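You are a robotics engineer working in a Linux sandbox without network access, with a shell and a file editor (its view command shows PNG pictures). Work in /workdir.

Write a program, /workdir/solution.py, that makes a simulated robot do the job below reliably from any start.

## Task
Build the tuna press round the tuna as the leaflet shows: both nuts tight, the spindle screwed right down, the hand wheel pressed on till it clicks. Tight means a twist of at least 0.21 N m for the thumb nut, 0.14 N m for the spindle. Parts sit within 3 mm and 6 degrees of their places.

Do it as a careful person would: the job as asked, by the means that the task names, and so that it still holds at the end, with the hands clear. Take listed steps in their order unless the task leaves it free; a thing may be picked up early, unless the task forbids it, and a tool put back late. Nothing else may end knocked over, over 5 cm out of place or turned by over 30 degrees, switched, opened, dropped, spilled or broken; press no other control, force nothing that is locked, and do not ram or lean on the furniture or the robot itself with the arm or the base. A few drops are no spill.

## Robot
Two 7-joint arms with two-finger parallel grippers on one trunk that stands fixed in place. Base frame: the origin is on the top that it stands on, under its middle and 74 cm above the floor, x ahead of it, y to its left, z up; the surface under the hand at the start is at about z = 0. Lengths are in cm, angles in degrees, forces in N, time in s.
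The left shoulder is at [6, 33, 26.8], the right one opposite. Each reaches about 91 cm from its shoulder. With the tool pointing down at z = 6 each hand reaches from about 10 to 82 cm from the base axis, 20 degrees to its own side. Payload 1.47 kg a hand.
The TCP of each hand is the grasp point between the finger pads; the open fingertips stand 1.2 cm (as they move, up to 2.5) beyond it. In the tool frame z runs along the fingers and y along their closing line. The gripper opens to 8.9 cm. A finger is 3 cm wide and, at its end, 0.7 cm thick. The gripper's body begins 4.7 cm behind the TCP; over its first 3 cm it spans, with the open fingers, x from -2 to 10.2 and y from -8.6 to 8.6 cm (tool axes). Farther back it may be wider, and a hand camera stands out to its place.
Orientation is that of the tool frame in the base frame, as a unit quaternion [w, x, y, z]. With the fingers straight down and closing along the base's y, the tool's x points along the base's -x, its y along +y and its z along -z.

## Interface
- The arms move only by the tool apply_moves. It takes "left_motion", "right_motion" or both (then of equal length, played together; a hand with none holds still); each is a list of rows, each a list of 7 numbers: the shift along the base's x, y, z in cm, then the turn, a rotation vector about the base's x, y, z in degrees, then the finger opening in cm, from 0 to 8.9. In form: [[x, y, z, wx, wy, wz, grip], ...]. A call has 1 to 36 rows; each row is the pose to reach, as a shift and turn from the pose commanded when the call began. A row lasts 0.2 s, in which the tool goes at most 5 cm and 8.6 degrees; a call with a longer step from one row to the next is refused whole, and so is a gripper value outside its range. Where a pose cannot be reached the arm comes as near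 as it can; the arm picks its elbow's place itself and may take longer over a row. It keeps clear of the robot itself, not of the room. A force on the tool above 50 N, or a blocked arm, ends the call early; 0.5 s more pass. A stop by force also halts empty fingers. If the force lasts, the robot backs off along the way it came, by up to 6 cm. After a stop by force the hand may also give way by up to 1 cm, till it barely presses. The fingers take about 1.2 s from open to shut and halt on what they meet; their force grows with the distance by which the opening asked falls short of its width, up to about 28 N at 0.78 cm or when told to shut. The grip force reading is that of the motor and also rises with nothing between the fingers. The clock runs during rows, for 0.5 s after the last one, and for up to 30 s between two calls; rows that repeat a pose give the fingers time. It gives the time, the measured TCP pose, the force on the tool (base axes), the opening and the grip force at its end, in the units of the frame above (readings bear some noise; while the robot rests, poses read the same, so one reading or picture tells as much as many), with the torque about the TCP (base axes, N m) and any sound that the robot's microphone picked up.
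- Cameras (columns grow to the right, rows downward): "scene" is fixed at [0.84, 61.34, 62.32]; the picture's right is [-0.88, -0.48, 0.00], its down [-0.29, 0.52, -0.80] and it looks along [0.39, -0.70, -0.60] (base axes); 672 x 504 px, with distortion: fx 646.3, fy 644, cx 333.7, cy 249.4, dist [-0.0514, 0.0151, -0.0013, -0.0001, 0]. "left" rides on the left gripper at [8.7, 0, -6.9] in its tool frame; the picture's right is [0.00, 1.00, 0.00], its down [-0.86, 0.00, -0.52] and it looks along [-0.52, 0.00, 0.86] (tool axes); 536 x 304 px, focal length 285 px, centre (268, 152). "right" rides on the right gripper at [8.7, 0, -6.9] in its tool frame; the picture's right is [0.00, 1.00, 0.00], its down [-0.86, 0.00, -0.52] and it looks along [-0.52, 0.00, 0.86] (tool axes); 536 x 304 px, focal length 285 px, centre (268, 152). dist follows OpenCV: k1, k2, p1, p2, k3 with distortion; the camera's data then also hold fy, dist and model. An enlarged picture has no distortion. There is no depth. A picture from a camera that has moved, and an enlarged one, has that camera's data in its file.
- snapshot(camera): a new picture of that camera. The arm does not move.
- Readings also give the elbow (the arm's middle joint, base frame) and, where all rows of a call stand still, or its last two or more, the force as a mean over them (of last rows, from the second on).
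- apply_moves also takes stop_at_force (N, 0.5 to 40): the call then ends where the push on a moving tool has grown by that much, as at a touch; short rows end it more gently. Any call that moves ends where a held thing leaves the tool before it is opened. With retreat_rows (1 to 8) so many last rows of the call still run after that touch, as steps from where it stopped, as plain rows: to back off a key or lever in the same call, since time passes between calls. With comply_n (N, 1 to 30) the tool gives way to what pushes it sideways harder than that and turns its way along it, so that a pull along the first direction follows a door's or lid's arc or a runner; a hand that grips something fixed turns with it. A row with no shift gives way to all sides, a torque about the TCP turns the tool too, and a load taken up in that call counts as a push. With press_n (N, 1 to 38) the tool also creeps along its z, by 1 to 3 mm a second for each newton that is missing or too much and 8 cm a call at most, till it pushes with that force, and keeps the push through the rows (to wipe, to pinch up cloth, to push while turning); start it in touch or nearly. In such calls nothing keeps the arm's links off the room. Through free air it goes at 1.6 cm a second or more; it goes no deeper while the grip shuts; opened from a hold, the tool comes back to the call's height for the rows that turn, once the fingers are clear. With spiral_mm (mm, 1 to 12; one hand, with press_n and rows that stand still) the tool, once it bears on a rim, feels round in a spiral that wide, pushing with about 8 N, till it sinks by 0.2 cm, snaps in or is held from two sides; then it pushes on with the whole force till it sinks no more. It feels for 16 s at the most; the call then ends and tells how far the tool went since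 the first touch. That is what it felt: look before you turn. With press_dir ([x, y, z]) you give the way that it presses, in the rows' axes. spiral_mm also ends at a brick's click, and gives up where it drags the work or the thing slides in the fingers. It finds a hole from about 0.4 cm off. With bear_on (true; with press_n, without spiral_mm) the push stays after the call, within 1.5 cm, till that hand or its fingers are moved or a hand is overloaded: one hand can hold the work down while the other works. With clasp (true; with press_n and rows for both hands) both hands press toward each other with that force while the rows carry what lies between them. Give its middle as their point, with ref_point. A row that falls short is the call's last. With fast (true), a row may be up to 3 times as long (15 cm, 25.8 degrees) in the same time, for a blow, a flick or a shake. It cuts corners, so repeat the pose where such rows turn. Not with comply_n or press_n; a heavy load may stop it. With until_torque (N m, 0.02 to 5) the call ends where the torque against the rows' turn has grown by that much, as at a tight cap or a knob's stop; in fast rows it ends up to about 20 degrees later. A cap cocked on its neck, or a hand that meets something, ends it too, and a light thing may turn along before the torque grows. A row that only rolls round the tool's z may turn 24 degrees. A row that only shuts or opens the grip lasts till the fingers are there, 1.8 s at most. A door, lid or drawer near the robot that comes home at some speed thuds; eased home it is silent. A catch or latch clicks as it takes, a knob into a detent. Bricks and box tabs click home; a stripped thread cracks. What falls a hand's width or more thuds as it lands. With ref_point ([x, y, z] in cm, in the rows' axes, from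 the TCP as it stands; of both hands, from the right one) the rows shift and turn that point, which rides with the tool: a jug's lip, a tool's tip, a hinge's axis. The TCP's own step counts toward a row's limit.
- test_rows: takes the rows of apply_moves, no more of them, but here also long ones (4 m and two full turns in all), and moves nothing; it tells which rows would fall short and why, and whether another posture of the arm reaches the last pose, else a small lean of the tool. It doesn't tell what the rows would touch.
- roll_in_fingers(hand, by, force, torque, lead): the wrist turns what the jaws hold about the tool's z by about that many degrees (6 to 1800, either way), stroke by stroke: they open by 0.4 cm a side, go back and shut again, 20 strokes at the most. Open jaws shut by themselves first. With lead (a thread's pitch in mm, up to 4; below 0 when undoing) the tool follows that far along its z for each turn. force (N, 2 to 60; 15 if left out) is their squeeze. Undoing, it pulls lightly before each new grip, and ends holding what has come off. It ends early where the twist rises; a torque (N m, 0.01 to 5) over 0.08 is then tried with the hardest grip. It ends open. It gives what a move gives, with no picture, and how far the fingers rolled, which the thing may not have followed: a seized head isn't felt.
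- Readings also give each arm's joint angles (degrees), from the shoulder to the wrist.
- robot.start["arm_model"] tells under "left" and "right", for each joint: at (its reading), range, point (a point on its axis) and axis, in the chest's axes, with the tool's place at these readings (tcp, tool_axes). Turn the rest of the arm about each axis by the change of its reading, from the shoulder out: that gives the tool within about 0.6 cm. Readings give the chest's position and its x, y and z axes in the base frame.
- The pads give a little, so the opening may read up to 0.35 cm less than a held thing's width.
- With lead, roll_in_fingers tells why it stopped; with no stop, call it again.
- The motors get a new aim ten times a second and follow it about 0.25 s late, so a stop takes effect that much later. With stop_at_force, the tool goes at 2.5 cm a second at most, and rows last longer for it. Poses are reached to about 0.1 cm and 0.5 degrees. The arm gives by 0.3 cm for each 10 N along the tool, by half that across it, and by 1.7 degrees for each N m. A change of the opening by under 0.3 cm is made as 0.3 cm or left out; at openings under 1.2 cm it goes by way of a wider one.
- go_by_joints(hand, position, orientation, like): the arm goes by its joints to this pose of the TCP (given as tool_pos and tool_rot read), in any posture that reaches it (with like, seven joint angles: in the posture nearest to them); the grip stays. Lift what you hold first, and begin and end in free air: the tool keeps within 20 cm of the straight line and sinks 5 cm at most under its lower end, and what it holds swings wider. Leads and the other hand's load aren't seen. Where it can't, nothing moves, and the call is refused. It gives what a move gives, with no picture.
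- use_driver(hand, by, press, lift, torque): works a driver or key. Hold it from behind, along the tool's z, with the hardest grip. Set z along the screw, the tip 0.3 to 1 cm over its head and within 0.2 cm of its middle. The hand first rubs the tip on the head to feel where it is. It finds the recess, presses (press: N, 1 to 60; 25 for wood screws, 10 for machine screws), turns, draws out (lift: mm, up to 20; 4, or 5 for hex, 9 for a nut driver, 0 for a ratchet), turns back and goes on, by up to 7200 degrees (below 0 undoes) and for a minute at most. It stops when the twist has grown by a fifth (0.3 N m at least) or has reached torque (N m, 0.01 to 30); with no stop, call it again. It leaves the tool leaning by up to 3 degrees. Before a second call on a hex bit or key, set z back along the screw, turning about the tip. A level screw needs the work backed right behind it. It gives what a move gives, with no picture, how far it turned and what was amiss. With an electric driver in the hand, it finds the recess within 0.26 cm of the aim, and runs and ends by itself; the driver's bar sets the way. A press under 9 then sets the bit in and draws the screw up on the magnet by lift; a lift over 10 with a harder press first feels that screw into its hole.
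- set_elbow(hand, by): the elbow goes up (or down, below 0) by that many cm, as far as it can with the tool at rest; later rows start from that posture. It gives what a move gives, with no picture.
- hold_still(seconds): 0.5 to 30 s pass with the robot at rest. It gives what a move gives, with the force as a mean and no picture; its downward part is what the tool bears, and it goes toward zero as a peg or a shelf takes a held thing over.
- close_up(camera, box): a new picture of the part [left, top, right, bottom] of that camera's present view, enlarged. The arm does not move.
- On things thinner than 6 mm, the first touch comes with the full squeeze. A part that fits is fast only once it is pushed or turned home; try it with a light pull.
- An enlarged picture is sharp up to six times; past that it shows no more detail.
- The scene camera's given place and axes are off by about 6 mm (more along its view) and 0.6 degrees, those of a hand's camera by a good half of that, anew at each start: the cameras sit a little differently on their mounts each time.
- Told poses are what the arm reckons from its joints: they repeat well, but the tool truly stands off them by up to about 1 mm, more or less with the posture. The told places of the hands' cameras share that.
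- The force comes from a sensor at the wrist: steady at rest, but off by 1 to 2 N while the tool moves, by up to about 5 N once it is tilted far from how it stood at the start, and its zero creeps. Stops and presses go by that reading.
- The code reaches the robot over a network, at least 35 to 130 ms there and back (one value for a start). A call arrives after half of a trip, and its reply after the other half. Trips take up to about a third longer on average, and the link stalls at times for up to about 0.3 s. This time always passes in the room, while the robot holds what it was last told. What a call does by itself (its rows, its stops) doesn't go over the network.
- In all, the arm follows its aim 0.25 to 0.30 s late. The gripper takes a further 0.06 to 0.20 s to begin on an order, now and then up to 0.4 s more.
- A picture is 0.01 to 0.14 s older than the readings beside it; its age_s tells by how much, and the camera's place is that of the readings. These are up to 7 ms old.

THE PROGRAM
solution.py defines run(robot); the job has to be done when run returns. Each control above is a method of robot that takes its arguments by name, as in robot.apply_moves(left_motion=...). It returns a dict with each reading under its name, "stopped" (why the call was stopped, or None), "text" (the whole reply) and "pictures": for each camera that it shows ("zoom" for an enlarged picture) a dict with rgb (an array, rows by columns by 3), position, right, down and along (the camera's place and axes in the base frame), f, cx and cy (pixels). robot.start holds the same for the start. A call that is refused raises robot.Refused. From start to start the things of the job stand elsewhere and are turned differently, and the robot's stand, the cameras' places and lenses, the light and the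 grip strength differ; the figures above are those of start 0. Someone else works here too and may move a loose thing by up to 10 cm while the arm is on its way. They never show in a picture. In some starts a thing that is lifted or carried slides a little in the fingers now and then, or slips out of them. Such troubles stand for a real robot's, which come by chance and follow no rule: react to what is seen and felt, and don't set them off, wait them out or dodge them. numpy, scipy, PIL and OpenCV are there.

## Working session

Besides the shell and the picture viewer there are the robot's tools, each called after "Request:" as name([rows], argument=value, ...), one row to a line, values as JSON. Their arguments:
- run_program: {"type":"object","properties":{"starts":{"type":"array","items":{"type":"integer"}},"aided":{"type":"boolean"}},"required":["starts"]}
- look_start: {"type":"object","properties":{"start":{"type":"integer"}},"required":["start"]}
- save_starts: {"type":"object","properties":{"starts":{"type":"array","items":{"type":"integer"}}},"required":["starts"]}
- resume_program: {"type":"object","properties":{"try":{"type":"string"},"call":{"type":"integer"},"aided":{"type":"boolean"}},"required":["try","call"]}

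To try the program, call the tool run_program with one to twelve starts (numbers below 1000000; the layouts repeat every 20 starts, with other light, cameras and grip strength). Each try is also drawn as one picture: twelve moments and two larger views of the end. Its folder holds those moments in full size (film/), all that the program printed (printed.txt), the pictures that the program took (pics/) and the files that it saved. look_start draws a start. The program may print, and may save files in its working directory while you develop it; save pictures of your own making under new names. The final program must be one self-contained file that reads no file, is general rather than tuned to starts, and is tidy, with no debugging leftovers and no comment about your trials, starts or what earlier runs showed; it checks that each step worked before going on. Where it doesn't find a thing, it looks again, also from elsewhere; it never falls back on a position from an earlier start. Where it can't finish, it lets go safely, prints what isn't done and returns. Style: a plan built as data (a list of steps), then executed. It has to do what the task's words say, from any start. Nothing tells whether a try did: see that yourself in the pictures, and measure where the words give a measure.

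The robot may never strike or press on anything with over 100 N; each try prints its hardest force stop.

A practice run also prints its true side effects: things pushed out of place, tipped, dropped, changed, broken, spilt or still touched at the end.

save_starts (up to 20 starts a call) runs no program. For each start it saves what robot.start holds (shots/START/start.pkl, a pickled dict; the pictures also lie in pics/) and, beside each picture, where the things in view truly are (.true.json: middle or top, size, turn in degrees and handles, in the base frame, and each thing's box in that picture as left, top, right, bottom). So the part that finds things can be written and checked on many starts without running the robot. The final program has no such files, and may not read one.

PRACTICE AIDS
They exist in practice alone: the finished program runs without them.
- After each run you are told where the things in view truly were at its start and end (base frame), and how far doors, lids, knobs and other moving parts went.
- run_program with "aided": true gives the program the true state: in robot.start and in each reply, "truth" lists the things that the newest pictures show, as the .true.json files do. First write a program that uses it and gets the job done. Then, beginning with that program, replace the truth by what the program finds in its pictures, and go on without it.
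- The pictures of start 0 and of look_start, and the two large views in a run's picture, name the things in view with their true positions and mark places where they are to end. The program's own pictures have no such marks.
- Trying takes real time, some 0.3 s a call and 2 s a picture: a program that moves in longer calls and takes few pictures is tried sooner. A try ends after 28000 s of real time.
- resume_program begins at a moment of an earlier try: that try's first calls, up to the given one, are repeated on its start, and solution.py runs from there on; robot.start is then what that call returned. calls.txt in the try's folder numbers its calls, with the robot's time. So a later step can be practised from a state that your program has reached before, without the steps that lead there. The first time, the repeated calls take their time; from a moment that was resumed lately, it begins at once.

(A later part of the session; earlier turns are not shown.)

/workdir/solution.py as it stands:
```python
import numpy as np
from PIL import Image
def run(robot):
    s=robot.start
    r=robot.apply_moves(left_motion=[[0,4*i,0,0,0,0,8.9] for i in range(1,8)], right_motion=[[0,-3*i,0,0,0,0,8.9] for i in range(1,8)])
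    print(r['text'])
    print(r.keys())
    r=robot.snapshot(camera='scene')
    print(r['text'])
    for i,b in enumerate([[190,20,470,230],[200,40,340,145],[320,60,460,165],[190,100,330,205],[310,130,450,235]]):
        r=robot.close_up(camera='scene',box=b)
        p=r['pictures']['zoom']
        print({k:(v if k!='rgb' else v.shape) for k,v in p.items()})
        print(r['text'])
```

View /tmp/m.png

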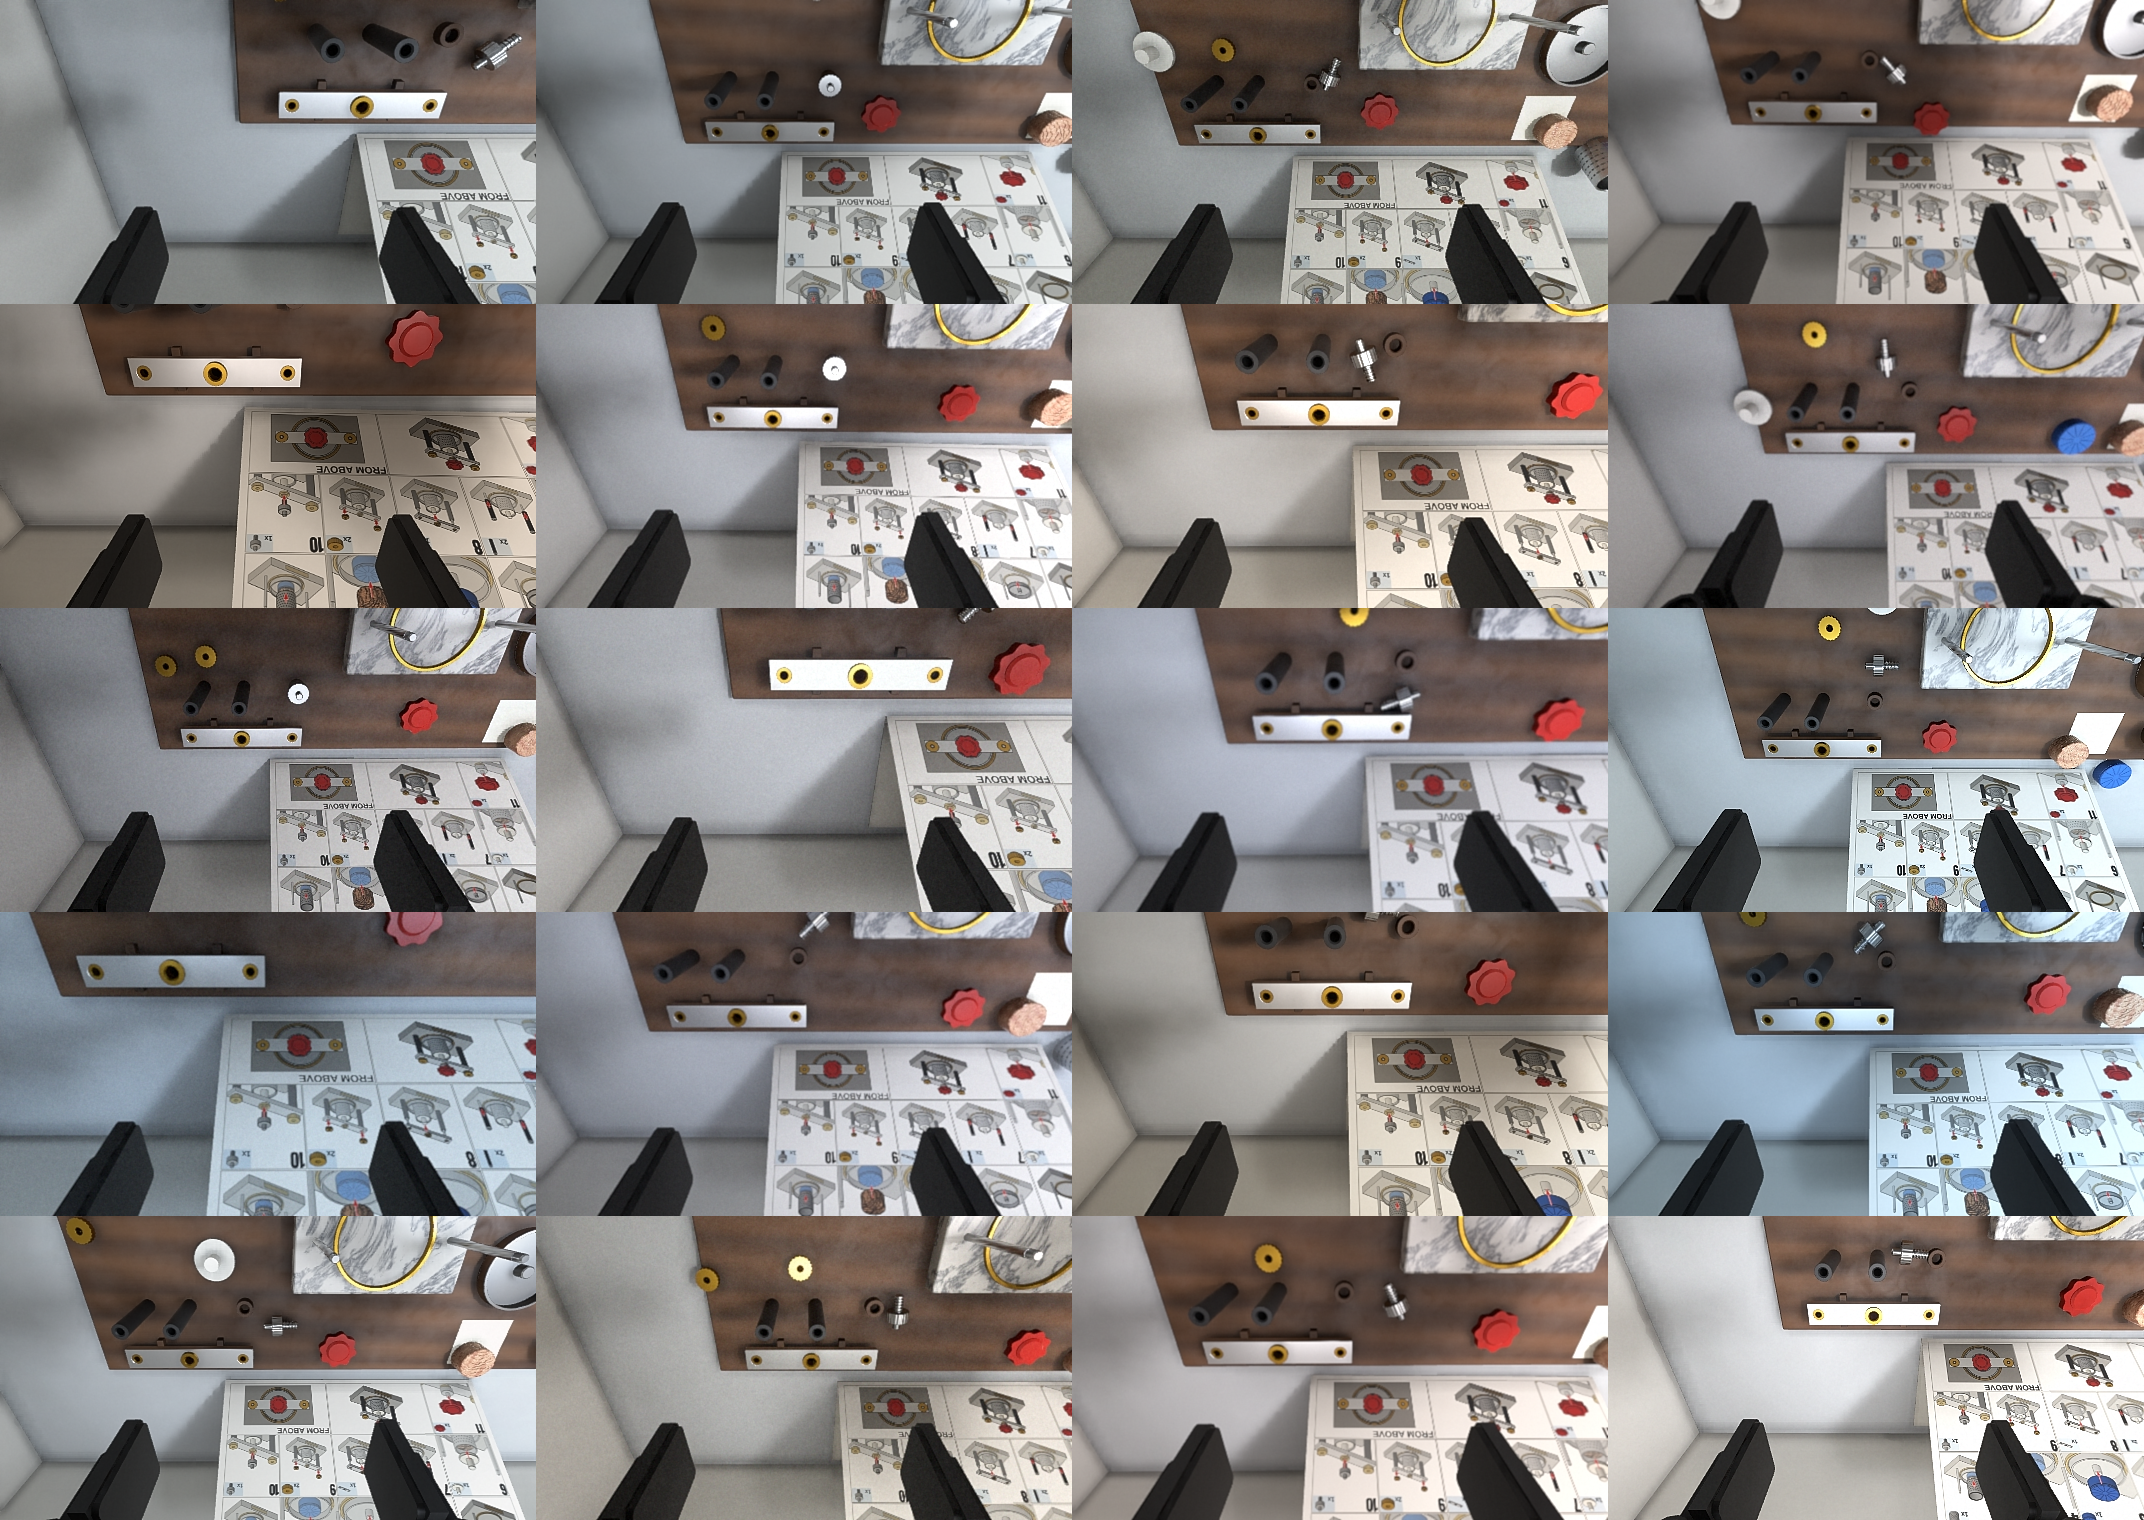

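Request:
look_start(start=14)

```text
time_s: 0.0
left_tool_pos: [41.77, 19.89, 27.0]
left_tool_rot: [0.0, 0.0, 1.0, 0.0]
left_ft_force: [0.0, 0.0, 0.0]
left_wrist_torque: [0.0, 0.0, 0.0]
left_opening: 8.88
left_finger_force: 0.1
left_joint angles: [38.1, -19.3, -15.8, 128.7, -5.5, 70.0, -155.0]
left_elbow: [2.99, 37.19, 56.1]
right_tool_pos: [40.48, -22.4, 30.56]
right_tool_rot: [0.001, 0.0, 1.0, -0.001]
right_ft_force: [0.0, 0.0, 0.0]
right_wrist_torque: [0.0, 0.0, 0.0]
right_opening: 8.88
right_finger_force: 0.1
right_joint angles: [64.6, -30.7, -37.4, 126.1, -18.4, 79.6, -145.3]
right_elbow: [4.0, -44.6, 54.11]
chest position: [-0.0, 0.0, 26.8]
chest axes: [[1.0, 0.0004, 0.0], [-0.0004, 1.0, 0.0], [0.0, 0.0, 1.0]]
pictures: runs/003_start14/pics/000_scene.png, runs/003_start14/pics/000_right.png, runs/003_start14/pics/000_left.png
```

View /workdir/runs/003_start14/pics/000_scene.png

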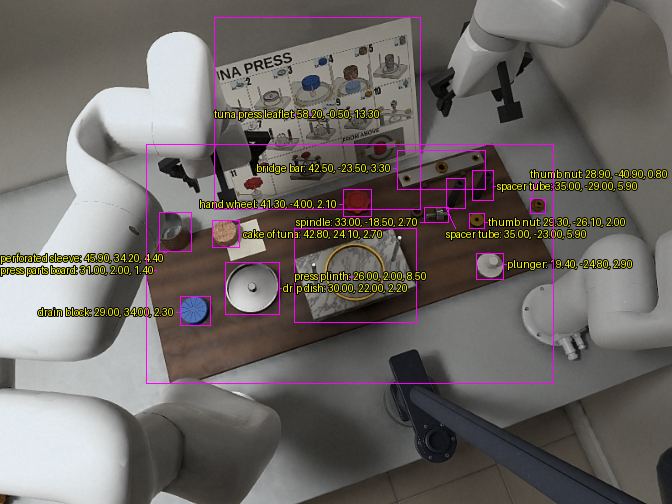

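```bash
cd /workdir; cat > /tmp/a.py <<'E'
import pickle, json, numpy as np
pts={0:[(38,0),(122,242),(250,242)],1:[(620-536,237),(560-536,60)],4:[(25,524-304)],5:[(607-536,516-304)],6:[(1136-1072,546-304)],8:[(85,840-608)],13:[(578-536,1138-912)],17:[(617-536,1465-1216),(556-536,1250-1216)],19:[(1663-1608,1460-1216)], 2:[(1114-1072,236)],14:[(1120-1072,1133-912)]}
for i,ps in pts.items():
    s=pickle.load(open(f'shots/{i}/start.pkl','rb'));p=s['pictures']['right']
    t=json.load(open(f'shots/{i}/pics/000_scene.true.json'))['things']
    b=[x['centre'] for x in t if 'board' in x['name']][0]
    for u,v in ps:
        d=p['along']+p['right']*(u-p['cx'])/p['f']+p['down']*(v-p['cy'])/p['f']
        print(i,b[:2],(p['position']-d*p['position'][2]/d[2]).round(1))
E
python3 /tmp/a.py
```

```text
0 [36.0, -8.0] [ 37.  -68.7   0. ]
0 [36.0, -8.0] [ 74.5 -69.6   0. ]
0 [36.0, -8.0] [ 74.5 -47.1   0. ]
1 [36.0, -8.0] [ 73.7 -66.9   0. ]
1 [36.0, -8.0] [ 37.6 -63.4   0. ]
4 [31.0, 2.0] [ 69.4 -59.3   0. ]
5 [31.0, 2.0] [ 65.3 -58.5   0. ]
6 [31.0, -3.0] [ 70.2 -63.1   0. ]
8 [36.0, -8.0] [ 74.2 -69.3   0. ]
13 [31.0, 2.0] [ 70.2 -59.3   0. ]
17 [36.0, -13.0] [ 74.  -77.7   0. ]
17 [36.0, -13.0] [ 33.1 -71.8   0. ]
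19 [31.0, -3.0] [ 77.  -74.1   0. ]
2 [36.0, -3.0] [ 73.4 -63.8   0. ]
14 [31.0, 2.0] [ 68.9 -62.1   0. ]
```

```bash
mkdir -p /workdir/dev; cd /workdir; cat > dev/base.py <<'E'
import numpy as np, cv2
from scipy.spatial.transform import Rotation as Rot
from scipy.optimize import least_squares

def unit(v):
    v=np.asarray(v,float); return v/np.linalg.norm(v)
def quat_to_mat(q): return Rot.from_quat([q[1],q[2],q[3],q[0]]).as_matrix()
def mat_to_quat(R):
    x,y,z,w=Rot.from_matrix(R).as_quat(); return [float(w),float(x),float(y),float(z)]
def down(yaw,tilt=0.0):
    """camera side towards yaw; tilt>0 lifts the camera side (tool z leans towards yaw)"""
    c,s=np.cos(np.radians(yaw)),np.sin(np.radians(yaw))
    R=np.array([[c,s,0],[s,-c,0],[0,0,-1.0]])
    return R@Rot.from_euler('y',tilt,degrees=True).as_matrix()

class Kin:
    def __init__(s,model,chest):
        s.at=np.array(model['at']); s.pt=np.array(model['point'])+chest; s.ax=np.array([unit(a) for a in model['axis']])
        s.tcp=np.array(model['tcp'])+chest; s.R=np.array(model['tool_axes']).T; s.range=np.array(model['range'])
    def fk(s,q):
        R=np.eye(3); t=np.zeros(3); pts=[]
        for p,a,d in zip(s.pt,s.ax,np.radians(np.asarray(q)-s.at)):
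            pts.append(R@p+t)
            Q=Rot.from_rotvec(a*d).as_matrix()
            t=t+R@(p-Q@p); R=R@Q
        return R@s.tcp+t,R@s.R,np.array(pts)
    def ik(s,pos,R,j3=0.0,seed=None):
        az=np.degrees(np.arctan2(*(pos-s.pt[0])[1::-1])); sg=s.ax[0][2]
        yaw=np.degrees(np.arctan2(R[1,0],R[0,0]))
        j7=((az-yaw)*sg+180)%360-180
        q0=np.array([az*sg,-10,j3,115,0,75,j7]) if seed is None else np.array(seed,float)
        def res(q):
            p,Q,_=s.fk(q)
            return np.r_[p-pos,30*Rot.from_matrix(Q@R.T).as_rotvec(),0.01*(q[2]-j3)]
        r=least_squares(res,q0)
        return r.x,np.linalg.norm(r.fun[:6])

class Arm:
    def __init__(s,robot,side):
        s.robot=robot; s.side=side; s.kin=Kin(robot.start['arm_model'][side],np.array([0,0,26.8]))
        s.grip=8.9; s.read(robot.start); s.sync()
    def read(s,r):
        s.last=r
        s.pos=np.array(r[s.side+'_tool_pos']); s.R=quat_to_mat(r[s.side+'_tool_rot'])
        s.q=np.array(r[s.side+'_joint angles']); s.F=np.array(r[s.side+'_ft_force']); s.T=np.array(r[s.side+'_wrist_torque'])
        s.opening=r[s.side+'_opening']; s.elbow=np.array(r[s.side+'_elbow'])
        return r
    def sync(s): s.cpos=s.pos.copy(); s.cR=s.R.copy()
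    def joint(s,pos,R):
        pos=np.array(pos,float)
        q,e=s.kin.ik(pos,R)
        r=s.read(s.robot.go_by_joints(hand=s.side,position=pos.tolist(),orientation=mat_to_quat(R),like=q.tolist()))
        s.cpos=pos; s.cR=R
        print('joint',s.side,pos,q.round(0),round(e,2),'->',s.q,s.pos,s.elbow,r['time_s'],r['stopped'])
        return r
    def move(s,pos=None,R=None,grip=None,step=4.0,turn=8.0,hold=0,**kw):
        pos=s.cpos if pos is None else np.array(pos,float); R=s.cR if R is None else R
        if grip is not None: s.grip=grip
        while True:
            d=pos-s.cpos; w=Rot.from_matrix(R@s.cR.T).as_rotvec(degrees=True)
            n=max(1,int(np.ceil(max(np.linalg.norm(d)/step,np.linalg.norm(w)/turn))))
            m=min(n,36-hold)
            rows=[[*(d*i/n),*(w*i/n),s.grip] for i in range(1,m+1)]
            rows+=[rows[-1]]*hold
            r=s.read(s.robot.apply_moves(**{s.side+'_motion':[[float(x) for x in k] for k in rows]},**kw))
            if r['stopped']: s.sync(); return r
            s.cpos=s.cpos+d*m/n; s.cR=Rot.from_rotvec(w*m/n,degrees=True).as_matrix()@s.cR
            if m==n: return r
    def zoom(s,P,size):
        """close-up round world point P, size cm across"""
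        c=s.pos+s.R@np.array([8.7,0,-6.9]); a=s.R@unit([-.517,0,.856]); d=s.R@unit([-.856,0,-.517]); rt=s.R[:,1]
        v=np.array(P)-c; z=v@a; u=268+284.6*(v@rt)/z; w=152+284.6*(v@d)/z
        h=284.6*size/z/2
        box=[int(max(0,u-h*1.76)),int(max(0,w-h)),int(min(536,u+h*1.76)),int(min(304,w+h))]
        return s.robot.close_up(camera=s.side,box=box)['pictures']['zoom']
def look_pose(P,yaw,dist,tilt=0):
    R=down(yaw,tilt); c=np.array(P)-dist*(R@unit([-.517,0,.856]))
    return c-R@np.array([8.7,0,-6.9]),R
E
cat > dev/e1.py <<'E'
def run(robot):
    L=Arm(robot,'left'); Rr=Arm(robot,'right')
    T={t['name']:np.array(t['centre']) for t in robot.start['truth']}
    print(robot.start['truth'][:2])
    b=T['press parts board']
    L.joint([35,25,30],down(-135)); Rr.joint([32,-25,30],down(135))
    print(Rr.last['text'])
    for n,sz in [('drip dish',12),('drain block',7),('cake of tuna',7),('perforated sleeve',10),('hand wheel',7)]:
        p,R=look_pose(T[n],-150,32); L.joint(p,R); L.zoom(T[n],sz)
    L.joint([30,35,30],down(-90))
    P=T['press plinth']
    p,R=look_pose(P,150,32); Rr.joint(p,R); robot.snapshot(camera='right'); Rr.zoom(P+[0,0,-4],13); Rr.zoom(P+[0,-8,6],5)
    for n,sz in [('plunger',7),('thumb nut',5),('spindle',6),('spacer tube',12),('bridge bar',11)]:
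        p,R=look_pose(T[n],130,32); Rr.joint(p,R); Rr.zoom(T[n],sz)
    robot.snapshot(camera='scene')
E
cat dev/base.py dev/e1.py > solution.py
cat > /tmp/a.py <<'E'
import sys; sys.path.insert(0,'dev')
from base import *
import pickle
s=pickle.load(open('shots/5/start.pkl','rb'))
for side in ('left','right'):
    k=Kin(s['arm_model'][side],np.array([0,0,26.8]))
    p,R,pts=k.fk([0,0,0,90,0,90,0]); print(p.round(2),R.round(2),pts.round(2))
    for P,y in [([35,25,30],-135),([32,-25,30],135),([26,2,6],135),([26,2,25],135),([18,-33,3],90),([18,-33,25],90),([36,-52,3],90)]:
        q,e=k.ik(np.array(P,float),down(y)); print(side,P,q.round(0),round(e,2),k.fk(q)[2][3].round(1))
E
python3 /tmp/a.py
```

```text
[53.11 33.   39.18] [[ 1. -0.  0.]
 [-0. -1.  0.]
 [ 0. -0. -1.]] [[ 6.   33.   26.8 ]
 [ 6.   33.   26.8 ]
 [ 6.   33.   56.1 ]
 [11.24 33.   56.1 ]
 [45.5  32.99 63.86]
 [45.5  32.99 63.86]
 [53.1  33.   54.16]]
left [35, 25, 30] [  15.  -35.    0.  136.    0.   79. -120.] 0.0 [-6.2 36.4 53.8]
left [32, -25, 30] [  66.   36.    0.   54.   -0.   89. -159.] 0.0 [14.9 13.2 47.2]
left [26, 2, 6] [  57.   -0.    0.  149.    0.   31. -168.] 0.0 [ 8.8 28.7 56.1]
left [26, 2, 25] [  57.  -20.   -0.  134.    0.   67. -168.] 0.0 [ 3.2 37.4 56.1]
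left [18, -33, 3] [ 80.  53.   0.  70.  -0.  57. 170.] 0.0 [10.8  6.8 40.1]
left [18, -33, 25] [ 80.  47.  -0.  45.  -0.  88. 170.] 0.0 [10.5  8.4 42.9]
left [36, -52, 3] [ 71.  81.   0.  23.  -0.  60. 161.] 13.96 [15.9  4.9 26. ]
[ 53.11 -33.    39.18] [[ 1.  0.  0.]
 [ 0. -1. -0.]
 [ 0.  0. -1.]] [[  6.   -33.    26.8 ]
 [  6.   -33.    26.8 ]
 [  6.   -33.    56.11]
 [ 11.24 -33.    56.1 ]
 [ 45.49 -33.    63.86]
 [ 45.49 -33.    63.86]
 [ 53.1  -33.    54.16]]
right [35, 25, 30] [  63.   42.    0.   45.    0.   93. -162.] 0.0 [ 16.5 -12.   45.1]
right [32, -25, 30] [  17.  -41.   -0.  140.    0.   81. -118.] 0.0 [ -8.8 -37.5  52.3]
right [26, 2, 6] [ 60.   5.   0. 143.   0.  32. -75.] 0.0 [  9.9 -26.2  55.5]
right [26, 2, 25] [ 60. -14.  -0. 127.   0.  66. -75.] 0.0 [  5.1 -34.5  56.5]
right [18, -33, 3] [  -0. -112.   -0.  203.   -0.   90.  -90.] 0.66 [-23.2 -33.   20.8]
right [18, -33, 25] [ -0. -81.   0. 162.   0.  99. -90.] 0.0 [-22.1 -33.   36.5]
right [36, -52, 3] [ -32.    3.    0.  153.    0.   24. -122.] 0.0 [ 11.8 -36.7  55.8]
```

```bash
cd /workdir; cat > dev/e1.py <<'E'
def run(robot):
    L=Arm(robot,'left'); Rr=Arm(robot,'right')
    tr=robot.start['truth']
    print(type(tr), str(tr)[:600])
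    T={t['name']:np.array(t['centre']) for t in (tr['things'] if isinstance(tr,dict) else tr)}
    L.joint([35,25,30],down(-135)); Rr.joint([36,-22,30],down(135))
    print(Rr.last['text'])
    for n,sz in [('drip dish',12),('drain block',7),('cake of tuna',7),('perforated sleeve',10),('hand wheel',7)]:
        p,R=look_pose(T[n],-135 if n!='drain block' else -90,32); L.joint(p,R); L.zoom(T[n],sz)
    L.joint([30,35,30],down(-90))
    P=T['press plinth']
    p,R=look_pose(P,150,32); Rr.joint(p,R); robot.snapshot(camera='right'); Rr.zoom(P+[0,0,-4],13); Rr.zoom(P+[0,-8,6],5)
    for n,sz,y in [('plunger',7,45),('thumb nut',5,45),('spindle',6,100),('spacer tube',12,100),('bridge bar',11,130)]:
        p,R=look_pose(T[n],y,32); Rr.joint(p,R); Rr.zoom(T[n],sz)
    robot.snapshot(camera='scene')
E
cat dev/base.py dev/e1.py > solution.py
```

```text
(no output)
```

Request:
run_program(starts=[1], aided=true)

```text
start 1: the program crashed; ended at 10 s after 11 calls; force stops 0; side effects: none; picture: runs/004_start1/film.png
truly, at the start (base frame, cm): drip dish middle [35.0, 12.0, 2.2], turned -90.0 degrees; drain block middle [35.7, 22.2, 2.3], turned 6.0 degrees; cake of tuna middle [47.3, 9.1, 2.7], turned -54.0 degrees; perforated sleeve middle [52.3, 21.0, 4.1], turned -81.0 degrees; plunger middle [27.5, -26.9, 2.9], turned -18.0 degrees; bridge bar middle [47.5, -33.5, 3.3], turned -90.0 degrees; spacer tube middle [40.0, -33.0, 5.9], turned -90.0 degrees; spacer tube middle [40.0, -39.0, 5.9], turned -90.0 degrees; thumb nut middle [26.3, -34.9, 2.0], turned 137.0 degrees; thumb nut middle [25.9, -41.0, 2.0], turned -52.0 degrees; spindle middle [40.0, -25.0, 3.6], turned -90.0 degrees; hand wheel middle [45.3, -16.9, 2.1], turned -58.0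 degrees; press plinth middle [31.0, -8.0, 8.5], turned -90.0 degrees; press parts board middle [36.0, -8.0, 1.4], turned -90.0 degrees; tuna press leaflet middle [62.4, -11.1, 13.3], turned -90.0 degrees
truly, at the end (base frame, cm): drip dish middle [35.0, 12.0, 2.2], turned -90.0 degrees; drain block middle [35.7, 22.2, 2.3], turned 6.0 degrees; cake of tuna middle [47.3, 9.1, 2.7], turned -54.0 degrees; perforated sleeve middle [52.3, 21.0, 4.1], turned -81.0 degrees; plunger middle [27.5, -26.9, 2.9], turned -18.0 degrees; bridge bar middle [47.5, -33.5, 3.3], turned -90.0 degrees; spacer tube middle [40.0, -33.0, 5.9], turned -90.0 degrees; spacer tube middle [40.0, -39.0, 5.9], turned -90.0 degrees; thumb nut middle [26.3, -34.9, 2.0], turned 137.0 degrees; thumb nut middle [25.9, -41.0, 2.0], turned -52.0 degrees; spindle middle [40.0, -25.0, 3.6], turned -90.0 degrees; hand wheel middle [45.3, -16.9, 2.1], turned -58.0 degrees; press plinth middle [31.0, -8.0, 8.5], turned -90.0 degrees; press parts board middle [36.0, -8.0, 1.4], turned -90.0 degrees; tuna press leaflet middle [62.4, -11.1, 13.3], turned -90.0 degrees

time_s: 3.1
left_tool_pos: [34.99, 24.96, 29.98]
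left_tool_rot: [0.001, -0.382, 0.924, -0.001]
left_ft_force: [-0.1, 0.1, 0.0]
left_wrist_torque: [-0.01, -0.01, 0.0]
left_opening: 8.88
left_finger_force: 0.0
left_joint angles: [16.8, -35.4, -1.0, 136.7, -0.6, 78.5, -119.0]
left_elbow: [-6.1, 36.81, 53.69]
right_tool_pos: [36.03, -22.0, 29.92]
right_tool_rot: [0.0, 0.385, 0.923, 0.0]
right_ft_force: [0.1, 0.0, 0.2]
right_wrist_torque: [-0.01, 0.02, 0.01]
right_opening: 8.88
right_finger_force: 0.1
right_joint angles: [19.8, -31.3, 0.3, 134.0, 0.1, 77.3, -114.7]
right_elbow: [-4.11, -36.6, 54.6]
chest position: [-0.0, -0.0, 26.79]
chest axes: [[1.0, 0.0001, 0.0], [-0.0001, 1.0, 0.0], [0.0, 0.0, 1.0]]
joint left [29.45360064  6.45360064 22.69165761] [ 49. -22.  -0. 139.   0.  63. -86.] 0.0 -> [ 47.7 -22.1   0.9 139.    0.2  63.1 -86.7] [29.47  6.43 22.65] [ 1.79 37.5  55.9 ] 4.7 None
joint left [35.7        14.3562068  22.79165761] [ 32. -23.  -0. 140.   0.  64. -58.] 0.0 -> [ 3.210e+01 -2.300e+01 -2.000e-01  1.396e+02  1.000e-01  6.350e+01
 -5.830e+01] [35.72 14.41 22.73] [ 0.4  36.49 55.8 ] 6.1 None
joint left [41.75360064  3.55360064 23.19165761] [ 39.  -1.  -0. 118.   0.  64. -96.] 0.0 -> [ 3.930e+01 -1.200e+00  1.000e-01  1.176e+02  3.000e-01  6.370e+01
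 -9.570e+01] [41.74  3.51 23.19] [ 9.6  30.   56.21] 7.7 None
joint left [46.75360064 15.45360064 24.59165761] [  23.   -6.   -0.  120.    0.   65. -112.] 0.0 -> [  31.2   -5.3   -7.5  119.8   -0.7   65.7 -111. ] [46.76 15.34 24.6 ] [ 8.5  32.31 56.52] 9.7 None
Traceback (most recent call last):
  File "solution.py", line 87, in run
    p,R=look_pose(T[n],-135 if n!='drain block' else -90,32); L.joint(p,R); L.zoom(T[n],sz)
                                                              ~~~~~~~^^^^^
  File "solution.py", line 52, in joint
    r=s.read(s.robot.go_by_joints(hand=s.side,position=pos.tolist(),orientation=mat_to_quat(R),like=q.tolist()))
             ~~~~~~~~~~~~~~~~~~~~^^^^^^^^^^^^^^^^^^^^^^^^^^^^^^^^^^^^^^^^^^^^^^^^^^^^^^^^^^^^^^^^^^^^^^^^^^^^^^
Refused: it found no way there; nothing moved
```

```bash
cd /workdir; sed -i 's/Rr.joint(\[36,-22,30\],down(135))/Rr.joint([36,-42,30],down(60))/; s/    print(Rr.last\[.text.\])//' dev/e1.py
sed -i 's/^import numpy as np, cv2/import numpy as np, cv2\nnp.set_printoptions(suppress=True,linewidth=200,precision=3)/' dev/base.py
cat dev/base.py dev/e1.py > solution.py
```

```text
(no output)
```

Request:
run_program(starts=[1], aided=true)

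```text
start 1: the program ran to its end; ended at 26 s after 28 calls; force stops 0; side effects: none; picture: runs/005_start1/film.png
truly, at the start (base frame, cm): drip dish middle [35.0, 12.0, 2.2], turned -90.0 degrees; drain block middle [35.7, 22.2, 2.3], turned 6.0 degrees; cake of tuna middle [47.3, 9.1, 2.7], turned -54.0 degrees; perforated sleeve middle [52.3, 21.0, 4.1], turned -81.0 degrees; plunger middle [27.5, -26.9, 2.9], turned -18.0 degrees; bridge bar middle [47.5, -33.5, 3.3], turned -90.0 degrees; spacer tube middle [40.0, -33.0, 5.9], turned -90.0 degrees; spacer tube middle [40.0, -39.0, 5.9], turned -90.0 degrees; thumb nut middle [26.3, -34.9, 2.0], turned 137.0 degrees; thumb nut middle [25.9, -41.0, 2.0], turned -52.0 degrees; spindle middle [40.0, -25.0, 3.6], turned -90.0 degrees; hand wheel middle [45.3, -16.9, 2.1], turned -58.0 degrees; press plinth middle [31.0, -8.0, 8.5], turned -90.0 degrees; press parts board middle [36.0, -8.0, 1.4], turned -90.0 degrees; tuna press leaflet middle [62.4, -11.1, 13.3], turned -90.0 degrees
truly, at the end (base frame, cm): drip dish middle [35.0, 12.0, 2.2], turned -90.0 degrees; drain block middle [35.7, 22.2, 2.3], turned 6.0 degrees; cake of tuna middle [47.3, 9.1, 2.7], turned -54.0 degrees; perforated sleeve middle [52.3, 21.0, 4.1], turned -81.0 degrees; plunger middle [27.5, -26.9, 2.9], turned -18.0 degrees; bridge bar middle [47.5, -33.5, 3.3], turned -90.0 degrees; spacer tube middle [40.0, -33.0, 5.9], turned -90.0 degrees; spacer tube middle [40.0, -39.0, 5.9], turned -90.0 degrees; thumb nut middle [26.3, -34.9, 2.0], turned 137.0 degrees; thumb nut middle [25.9, -41.0, 2.0], turned -52.0 degrees; spindle middle [40.0, -25.0, 3.6], turned -90.0 degrees; hand wheel middle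 [45.3, -16.9, 2.1], turned -58.0 degrees; tuna press leaflet middle [62.4, -11.1, 13.3], turned -90.0 degrees; press plinth middle [31.0, -8.0, 8.5], turned -90.0 degrees; press parts board middle [36.0, -8.0, 1.4], turned -90.0 degrees
3, 5.3, 3.4]
joint left [35. 25. 30.] [  15.  -35.   -0.  136.    0.   79. -120.] 0.0 -> [  16.8  -35.5   -1.2  136.7   -0.5   78.6 -118.9] [34.96 25.03 29.99] [-6.2  36.8  53.69] 1.4 None
joint right [ 36. -42.  30.] [-17. -33.   0. 135.  -0.  78. -77.] 0.0 -> [-17.6 -32.7   0.7 134.9   0.3  77.8 -77. ] [ 35.98 -42.01  29.95] [ -4.88 -29.48  54.31] 4.0 None
joint left [29.454  6.454 22.692] [ 49. -22.  -0. 139.   0.  63. -86.] 0.0 -> [ 47.8 -22.2   0.8 138.9   0.2  63.3 -86.5] [29.46  6.41 22.74] [ 1.8  37.5  55.91] 5.4 None
joint left [35.7   14.356 22.792] [ 32. -23.  -0. 140.   0.  64. -58.] 0.0 -> [ 31.8 -23.    0.  139.6   0.3  63.5 -58.3] [35.76 14.42 22.77] [ 0.4  36.49 55.78] 6.9 None
joint left [41.754  3.554 23.192] [ 39.  -1.  -0. 118.   0.  64. -96.] 0.0 -> [ 39.   -1.2   0.4 117.6   0.3  63.6 -95.8] [41.78  3.54 23.18] [ 9.62 29.98 56.21] 8.5 None
joint left [46.754 15.454 24.592] [  23.   -6.   -0.  120.    0.   65. -112.] 0.0 -> [  30.8   -5.5   -7.4  120.    -0.5   65.5 -111.3] [46.79 15.5  24.59] [ 8.41 32.39 56.49] 9.7 None
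joint left [ 39.754 -22.446  22.592] [ 59.  38.  -0.  64.   0.  78. -76.] 0.0 -> [ 56.8  37.8   3.   64.   -1.9  78.1 -75.6] [ 39.78 -22.36  22.7 ] [17.91 14.4  46.68] 12.4 None
joint left [30. 35. 30.] [ -5. -48.  -0. 144.   0.  85. -95.] 0.0 -> [ -2.8 -48.1  -1.2 143.6  -1.   84.6 -93.7] [30.01 34.99 29.99] [-12.3   32.19  50.3 ] 15.7 None
joint right [24.207 -4.078 28.992] [ 58. -27.   0. 132.  -0.  75. -92.] 0.0 -> [ 56.9 -26.6   0.9 132.1   0.4  74.7 -92.4] [24.14 -4.04 28.99] [  1.3  -40.    55.31] 18.0 None
joint right [ 33.046 -21.354  23.392] [ 23. -36.   0. 148.  -0.  68. -22.] 0.0 -> [ 23.7 -35.5  -0.5 147.4   0.   68.3 -21.6] [ 33.04 -21.35  23.41] [ -5.71 -38.2   53.72] 20.4 None
joint right [ 31.446 -35.454  22.492] [ -6. -45.  -0. 154.  -0.  71. -50.] 0.0 -> [ -4.6 -44.7  -0.9 154.3  -0.6  70.6 -50. ] [ 31.41 -35.51  22.48] [-10.81 -31.71  51.29] 22.1 None
joint right [ 38.638 -17.275  24.092] [ 26. -21.  -0. 136.  -0.  65. -74.] 0.0 -> [ 25.5 -21.1   0.4 135.8  -0.1  65.3 -74.1] [ 38.66 -17.14  24.08] [  0.91 -35.4   56.  ] 23.6 None
joint right [ 38.638 -31.275  26.392] [  3. -29.   0. 138.  -0.  71. -97.] 0.0 -> [  4.1 -29.5  -1.  138.5  -0.3  71.  -96.8] [ 38.59 -31.27  26.35] [ -3.81 -33.83  54.9 ] 24.9 None
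joint right [ 42.458 -27.491  23.792] [   9.  -20.    0.  135.   -0.   65. -121.] 0.0 -> [   9.2  -19.8   -0.6  135.1   -0.2   64.7 -121.3] [ 42.47 -27.48  23.8 ] [  1.1 -33.9  56.2] 26.2 None
```

```bash
cd /workdir; cat > dev/mont.py <<'E'
import sys
from PIL import Image
# mont.py out cols files...
out,cols=sys.argv[1],int(sys.argv[2]); ims=[Image.open(f).convert('RGB') for f in sys.argv[3:]]
w=max(i.width for i in ims);h=max(i.height for i in ims)
W=Image.new('RGB',(w*cols,h*((len(ims)+cols-1)//cols)))
for j,i in enumerate(ims): W.paste(i,((j%cols)*w,(j//cols)*h))
W.save(out); print(W.size)
E
ls runs/005_start1/pics/*.png; python3 dev/mont.py /tmp/m.png 3 runs/005_start1/pics/*zoom.png; cat runs/005_start1/pics/*zoom.json | head -c 1500
```

```text
runs/005_start1/pics/000_left.png
runs/005_start1/pics/000_right.png
runs/005_start1/pics/000_scene.png
runs/005_start1/pics/005_zoom.png
runs/005_start1/pics/007_zoom.png
runs/005_start1/pics/009_zoom.png
runs/005_start1/pics/011_zoom.png
runs/005_start1/pics/014_zoom.png
runs/005_start1/pics/018_right.png
runs/005_start1/pics/019_zoom.png
runs/005_start1/pics/020_zoom.png
runs/005_start1/pics/022_zoom.png
runs/005_start1/pics/024_zoom.png
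runs/005_start1/pics/027_zoom.png
runs/005_start1/pics/029_zoom.png
runs/005_start1/pics/031_zoom.png
runs/005_start1/pics/032_scene.png
(1608, 1216)
{"position": [23.32, 0.29, 29.58], "right": [-0.7071, 0.7071, 0.0001], "down": [0.6045, 0.6044, 0.5189], "along": [0.3668, 0.367, -0.8548], "f": 815.6, "cx": 269.4, "cy": 154.9, "age_s": 0.08}{"position": [35.73, 5.78, 29.66], "right": [-1.0, 0.0017, 0.002], "down": [0.0025, 0.8575, 0.5143], "along": [-0.0008, 0.5143, -0.8575], "f": 1386.6, "cx": 268.0, "cy": 152.0, "age_s": 0.086}{"position": [35.65, -2.54, 30.04], "right": [-0.7068, 0.7074, 0.0011], "down": [0.6074, 0.6061, 0.5135], "along": [0.3625, 0.3637, -0.8581], "f": 1395.3, "cx": 270.5, "cy": 152.0, "age_s": 0.094}{"position": [40.7, 9.4, 31.49], "right": [-0.7086, 0.7057, 0.0002], "down": [0.6053, 0.6077, 0.5141], "along": [0.3627, 0.3644, -0.8577], "f": 971.5, "cx": 269.7, "cy": 153.7, "age_s": 0.107}{"position": [33.65, -28.45, 29.55], "right": [-0.7049, 0.7093, -0.0018], "down": [0.6067, 0.6042, 0.5167], "along": [0.3676, 0.3631, -0.8562], "f": 1373.1, "cx": 270.4, "cy": 159.2, "age_s": 0.098}{"position": [16.67, 0.28, 35.97], "right": [0.4991, 0.8666, -0.0026], "down": [0.7413, -0.4254, 0.5192], "along": [0.4487, -0.261, -0.8547], "f": 823.9, "cx": 266.6, "cy": 199.8, "age_s": 0.105}{"position": [16.67, 0.28, 35.97], "right": [0.4992, 0.8665, -0.0027], "down": [0.7412, -0.4255, 0.5192], "along": [0.4487, -0.2611, -0.8547], "f": 1765.4, "cx": 689.9, "cy": -248.2, "age_s": 0.098}{"position": [39.26, -15.28, 30.38], "right": [0.7065, -0.7077, -0.0048], "down": [-0.6036, -0.6061, 0.5179], "along": [-0.3693, -0.3631,
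```

View /tmp/m.png

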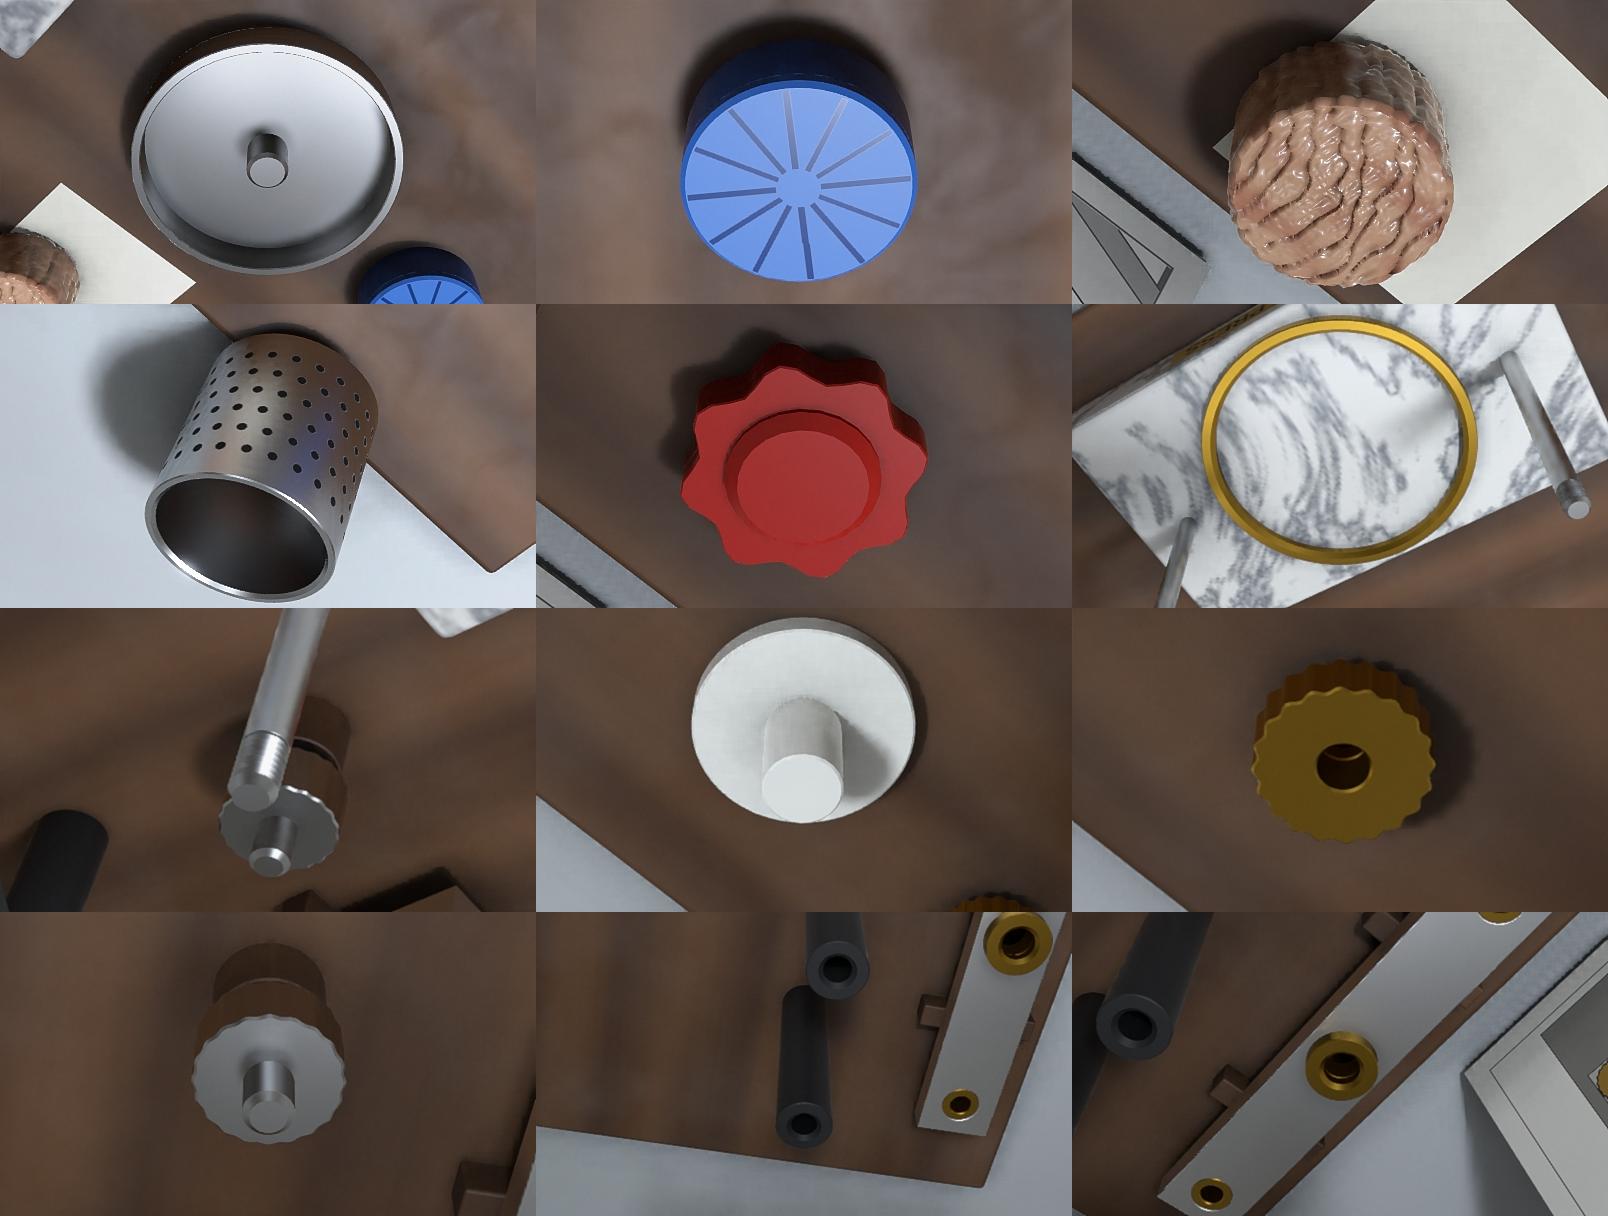

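```bash
cd /workdir
cat > /tmp/a.py <<'E'
import sys; sys.path.insert(0,'dev')
from base import *
import pickle
s=pickle.load(open('shots/5/start.pkl','rb'))
k=Kin(s['arm_model']['right'],np.array([0,0,26.8]))
for z in (3.5,12,22):
  for r in (14,16,18,20,22,24,26,30):
    q,e=k.ik(np.array([6+r,-33,z],float),down(90)); print(z,r,q.round(0),round(e,2),k.fk(q)[2][3].round(1))
E
python3 /tmp/a.py
cat > dev/e2.py <<'E'
def run(robot):
    L=Arm(robot,'left'); Rr=Arm(robot,'right')
    L.joint([35,25,30],down(-135)); Rr.joint([36,-33,22],down(90))
    for z in (22,12,3.7):
      for r in (26,24,22,20,18,16,14,12):
        t=robot.test_rows(right_motion=[[0,0,z-22,0,0,0,8.9],[r-30,0,z-22,0,0,0,8.9]])
        print(z,r,t['text'])
    print(t)
E
cat dev/base.py dev/e2.py > solution.py
```

```text
3.5 14 [ -0. -74.   0. 196.   0.  57. -90.] 0.0 [-20.7 -33.   40.1]
3.5 16 [ -0. -52.  -0. 191.   0.  41. -90.] 0.0 [-14.  -33.   48.9]
3.5 18 [ -0. -40.   0. 187.   0.  33. -90.] 0.0 [ -8.8 -33.   52.6]
3.5 20 [ -0. -31.  -0. 183.   0.  29. -90.] 0.0 [ -4.8 -33.   54.5]
3.5 22 [ -0. -25.  -0. 179.   0.  26. -90.] 0.0 [ -1.5 -33.   55.6]
3.5 24 [ -0. -19.   0. 175.   0.  24. -90.] 0.0 [  1.2 -33.   56.2]
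3.5 26 [ -0. -15.  -0. 171.   0.  24. -90.] 0.0 [  3.6 -33.   56.5]
3.5 30 [ -0.  -7.  -0. 164.   0.  23. -90.] 0.0 [  7.7 -33.   56.5]
12 14 [ -0. -85.   0. 184.   0.  80. -90.] 0.0 [-22.7 -33.   34.8]
12 16 [ -0. -73.  -0. 182.   0.  71. -90.] 0.0 [-20.5 -33.   40.3]
12 18 [ -0. -63.  -0. 179.   0.  64. -90.] 0.0 [-17.8 -33.   44.7]
12 20 [ -0. -55.   0. 176.   0.  58. -90.] 0.0 [-14.8 -33.   48.1]
12 22 [ -0. -47.  -0. 173.   0.  54. -90.] 0.0 [-11.8 -33.   50.6]
12 24 [ -0. -40.   0. 170.   0.  50. -90.] 0.0 [ -8.9 -33.   52.6]
12 26 [ -0. -34.  -0. 167.   0.  48. -90.] 0.0 [ -6.2 -33.   54. ]
12 30 [ -0. -24.   0. 160.   0.  44. -90.] 0.0 [ -1.1 -33.   55.7]
22 14 [ -0. -78.  -0. 167.   0.  92. -90.] 0.0 [-21.6 -33.   37.9]
22 16 [ -0. -72.  -0. 165.   0.  87. -90.] 0.0 [-20.2 -33.   40.9]
22 18 [ -0. -66.   0. 164.   0.  82. -90.] 0.0 [-18.6 -33.   43.6]
22 20 [ -0. -60.  -0. 162.   0.  78. -90.] 0.0 [-16.7 -33.   46. ]
22 22 [ -0. -54.   0. 159.   0.  75. -90.] 0.0 [-14.7 -33.   48.2]
22 24 [ -0. -49.   0. 157.   0.  72. -90.] 0.0 [-12.6 -33.   50.1]
22 26 [ -0. -44.   0. 154.   0.  69. -90.] 0.0 [-10.4 -33.   51.7]
22 30 [ -0. -34.   0. 149.   0.  65. -90.] 0.0 [ -5.9 -33.   54.1]
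```

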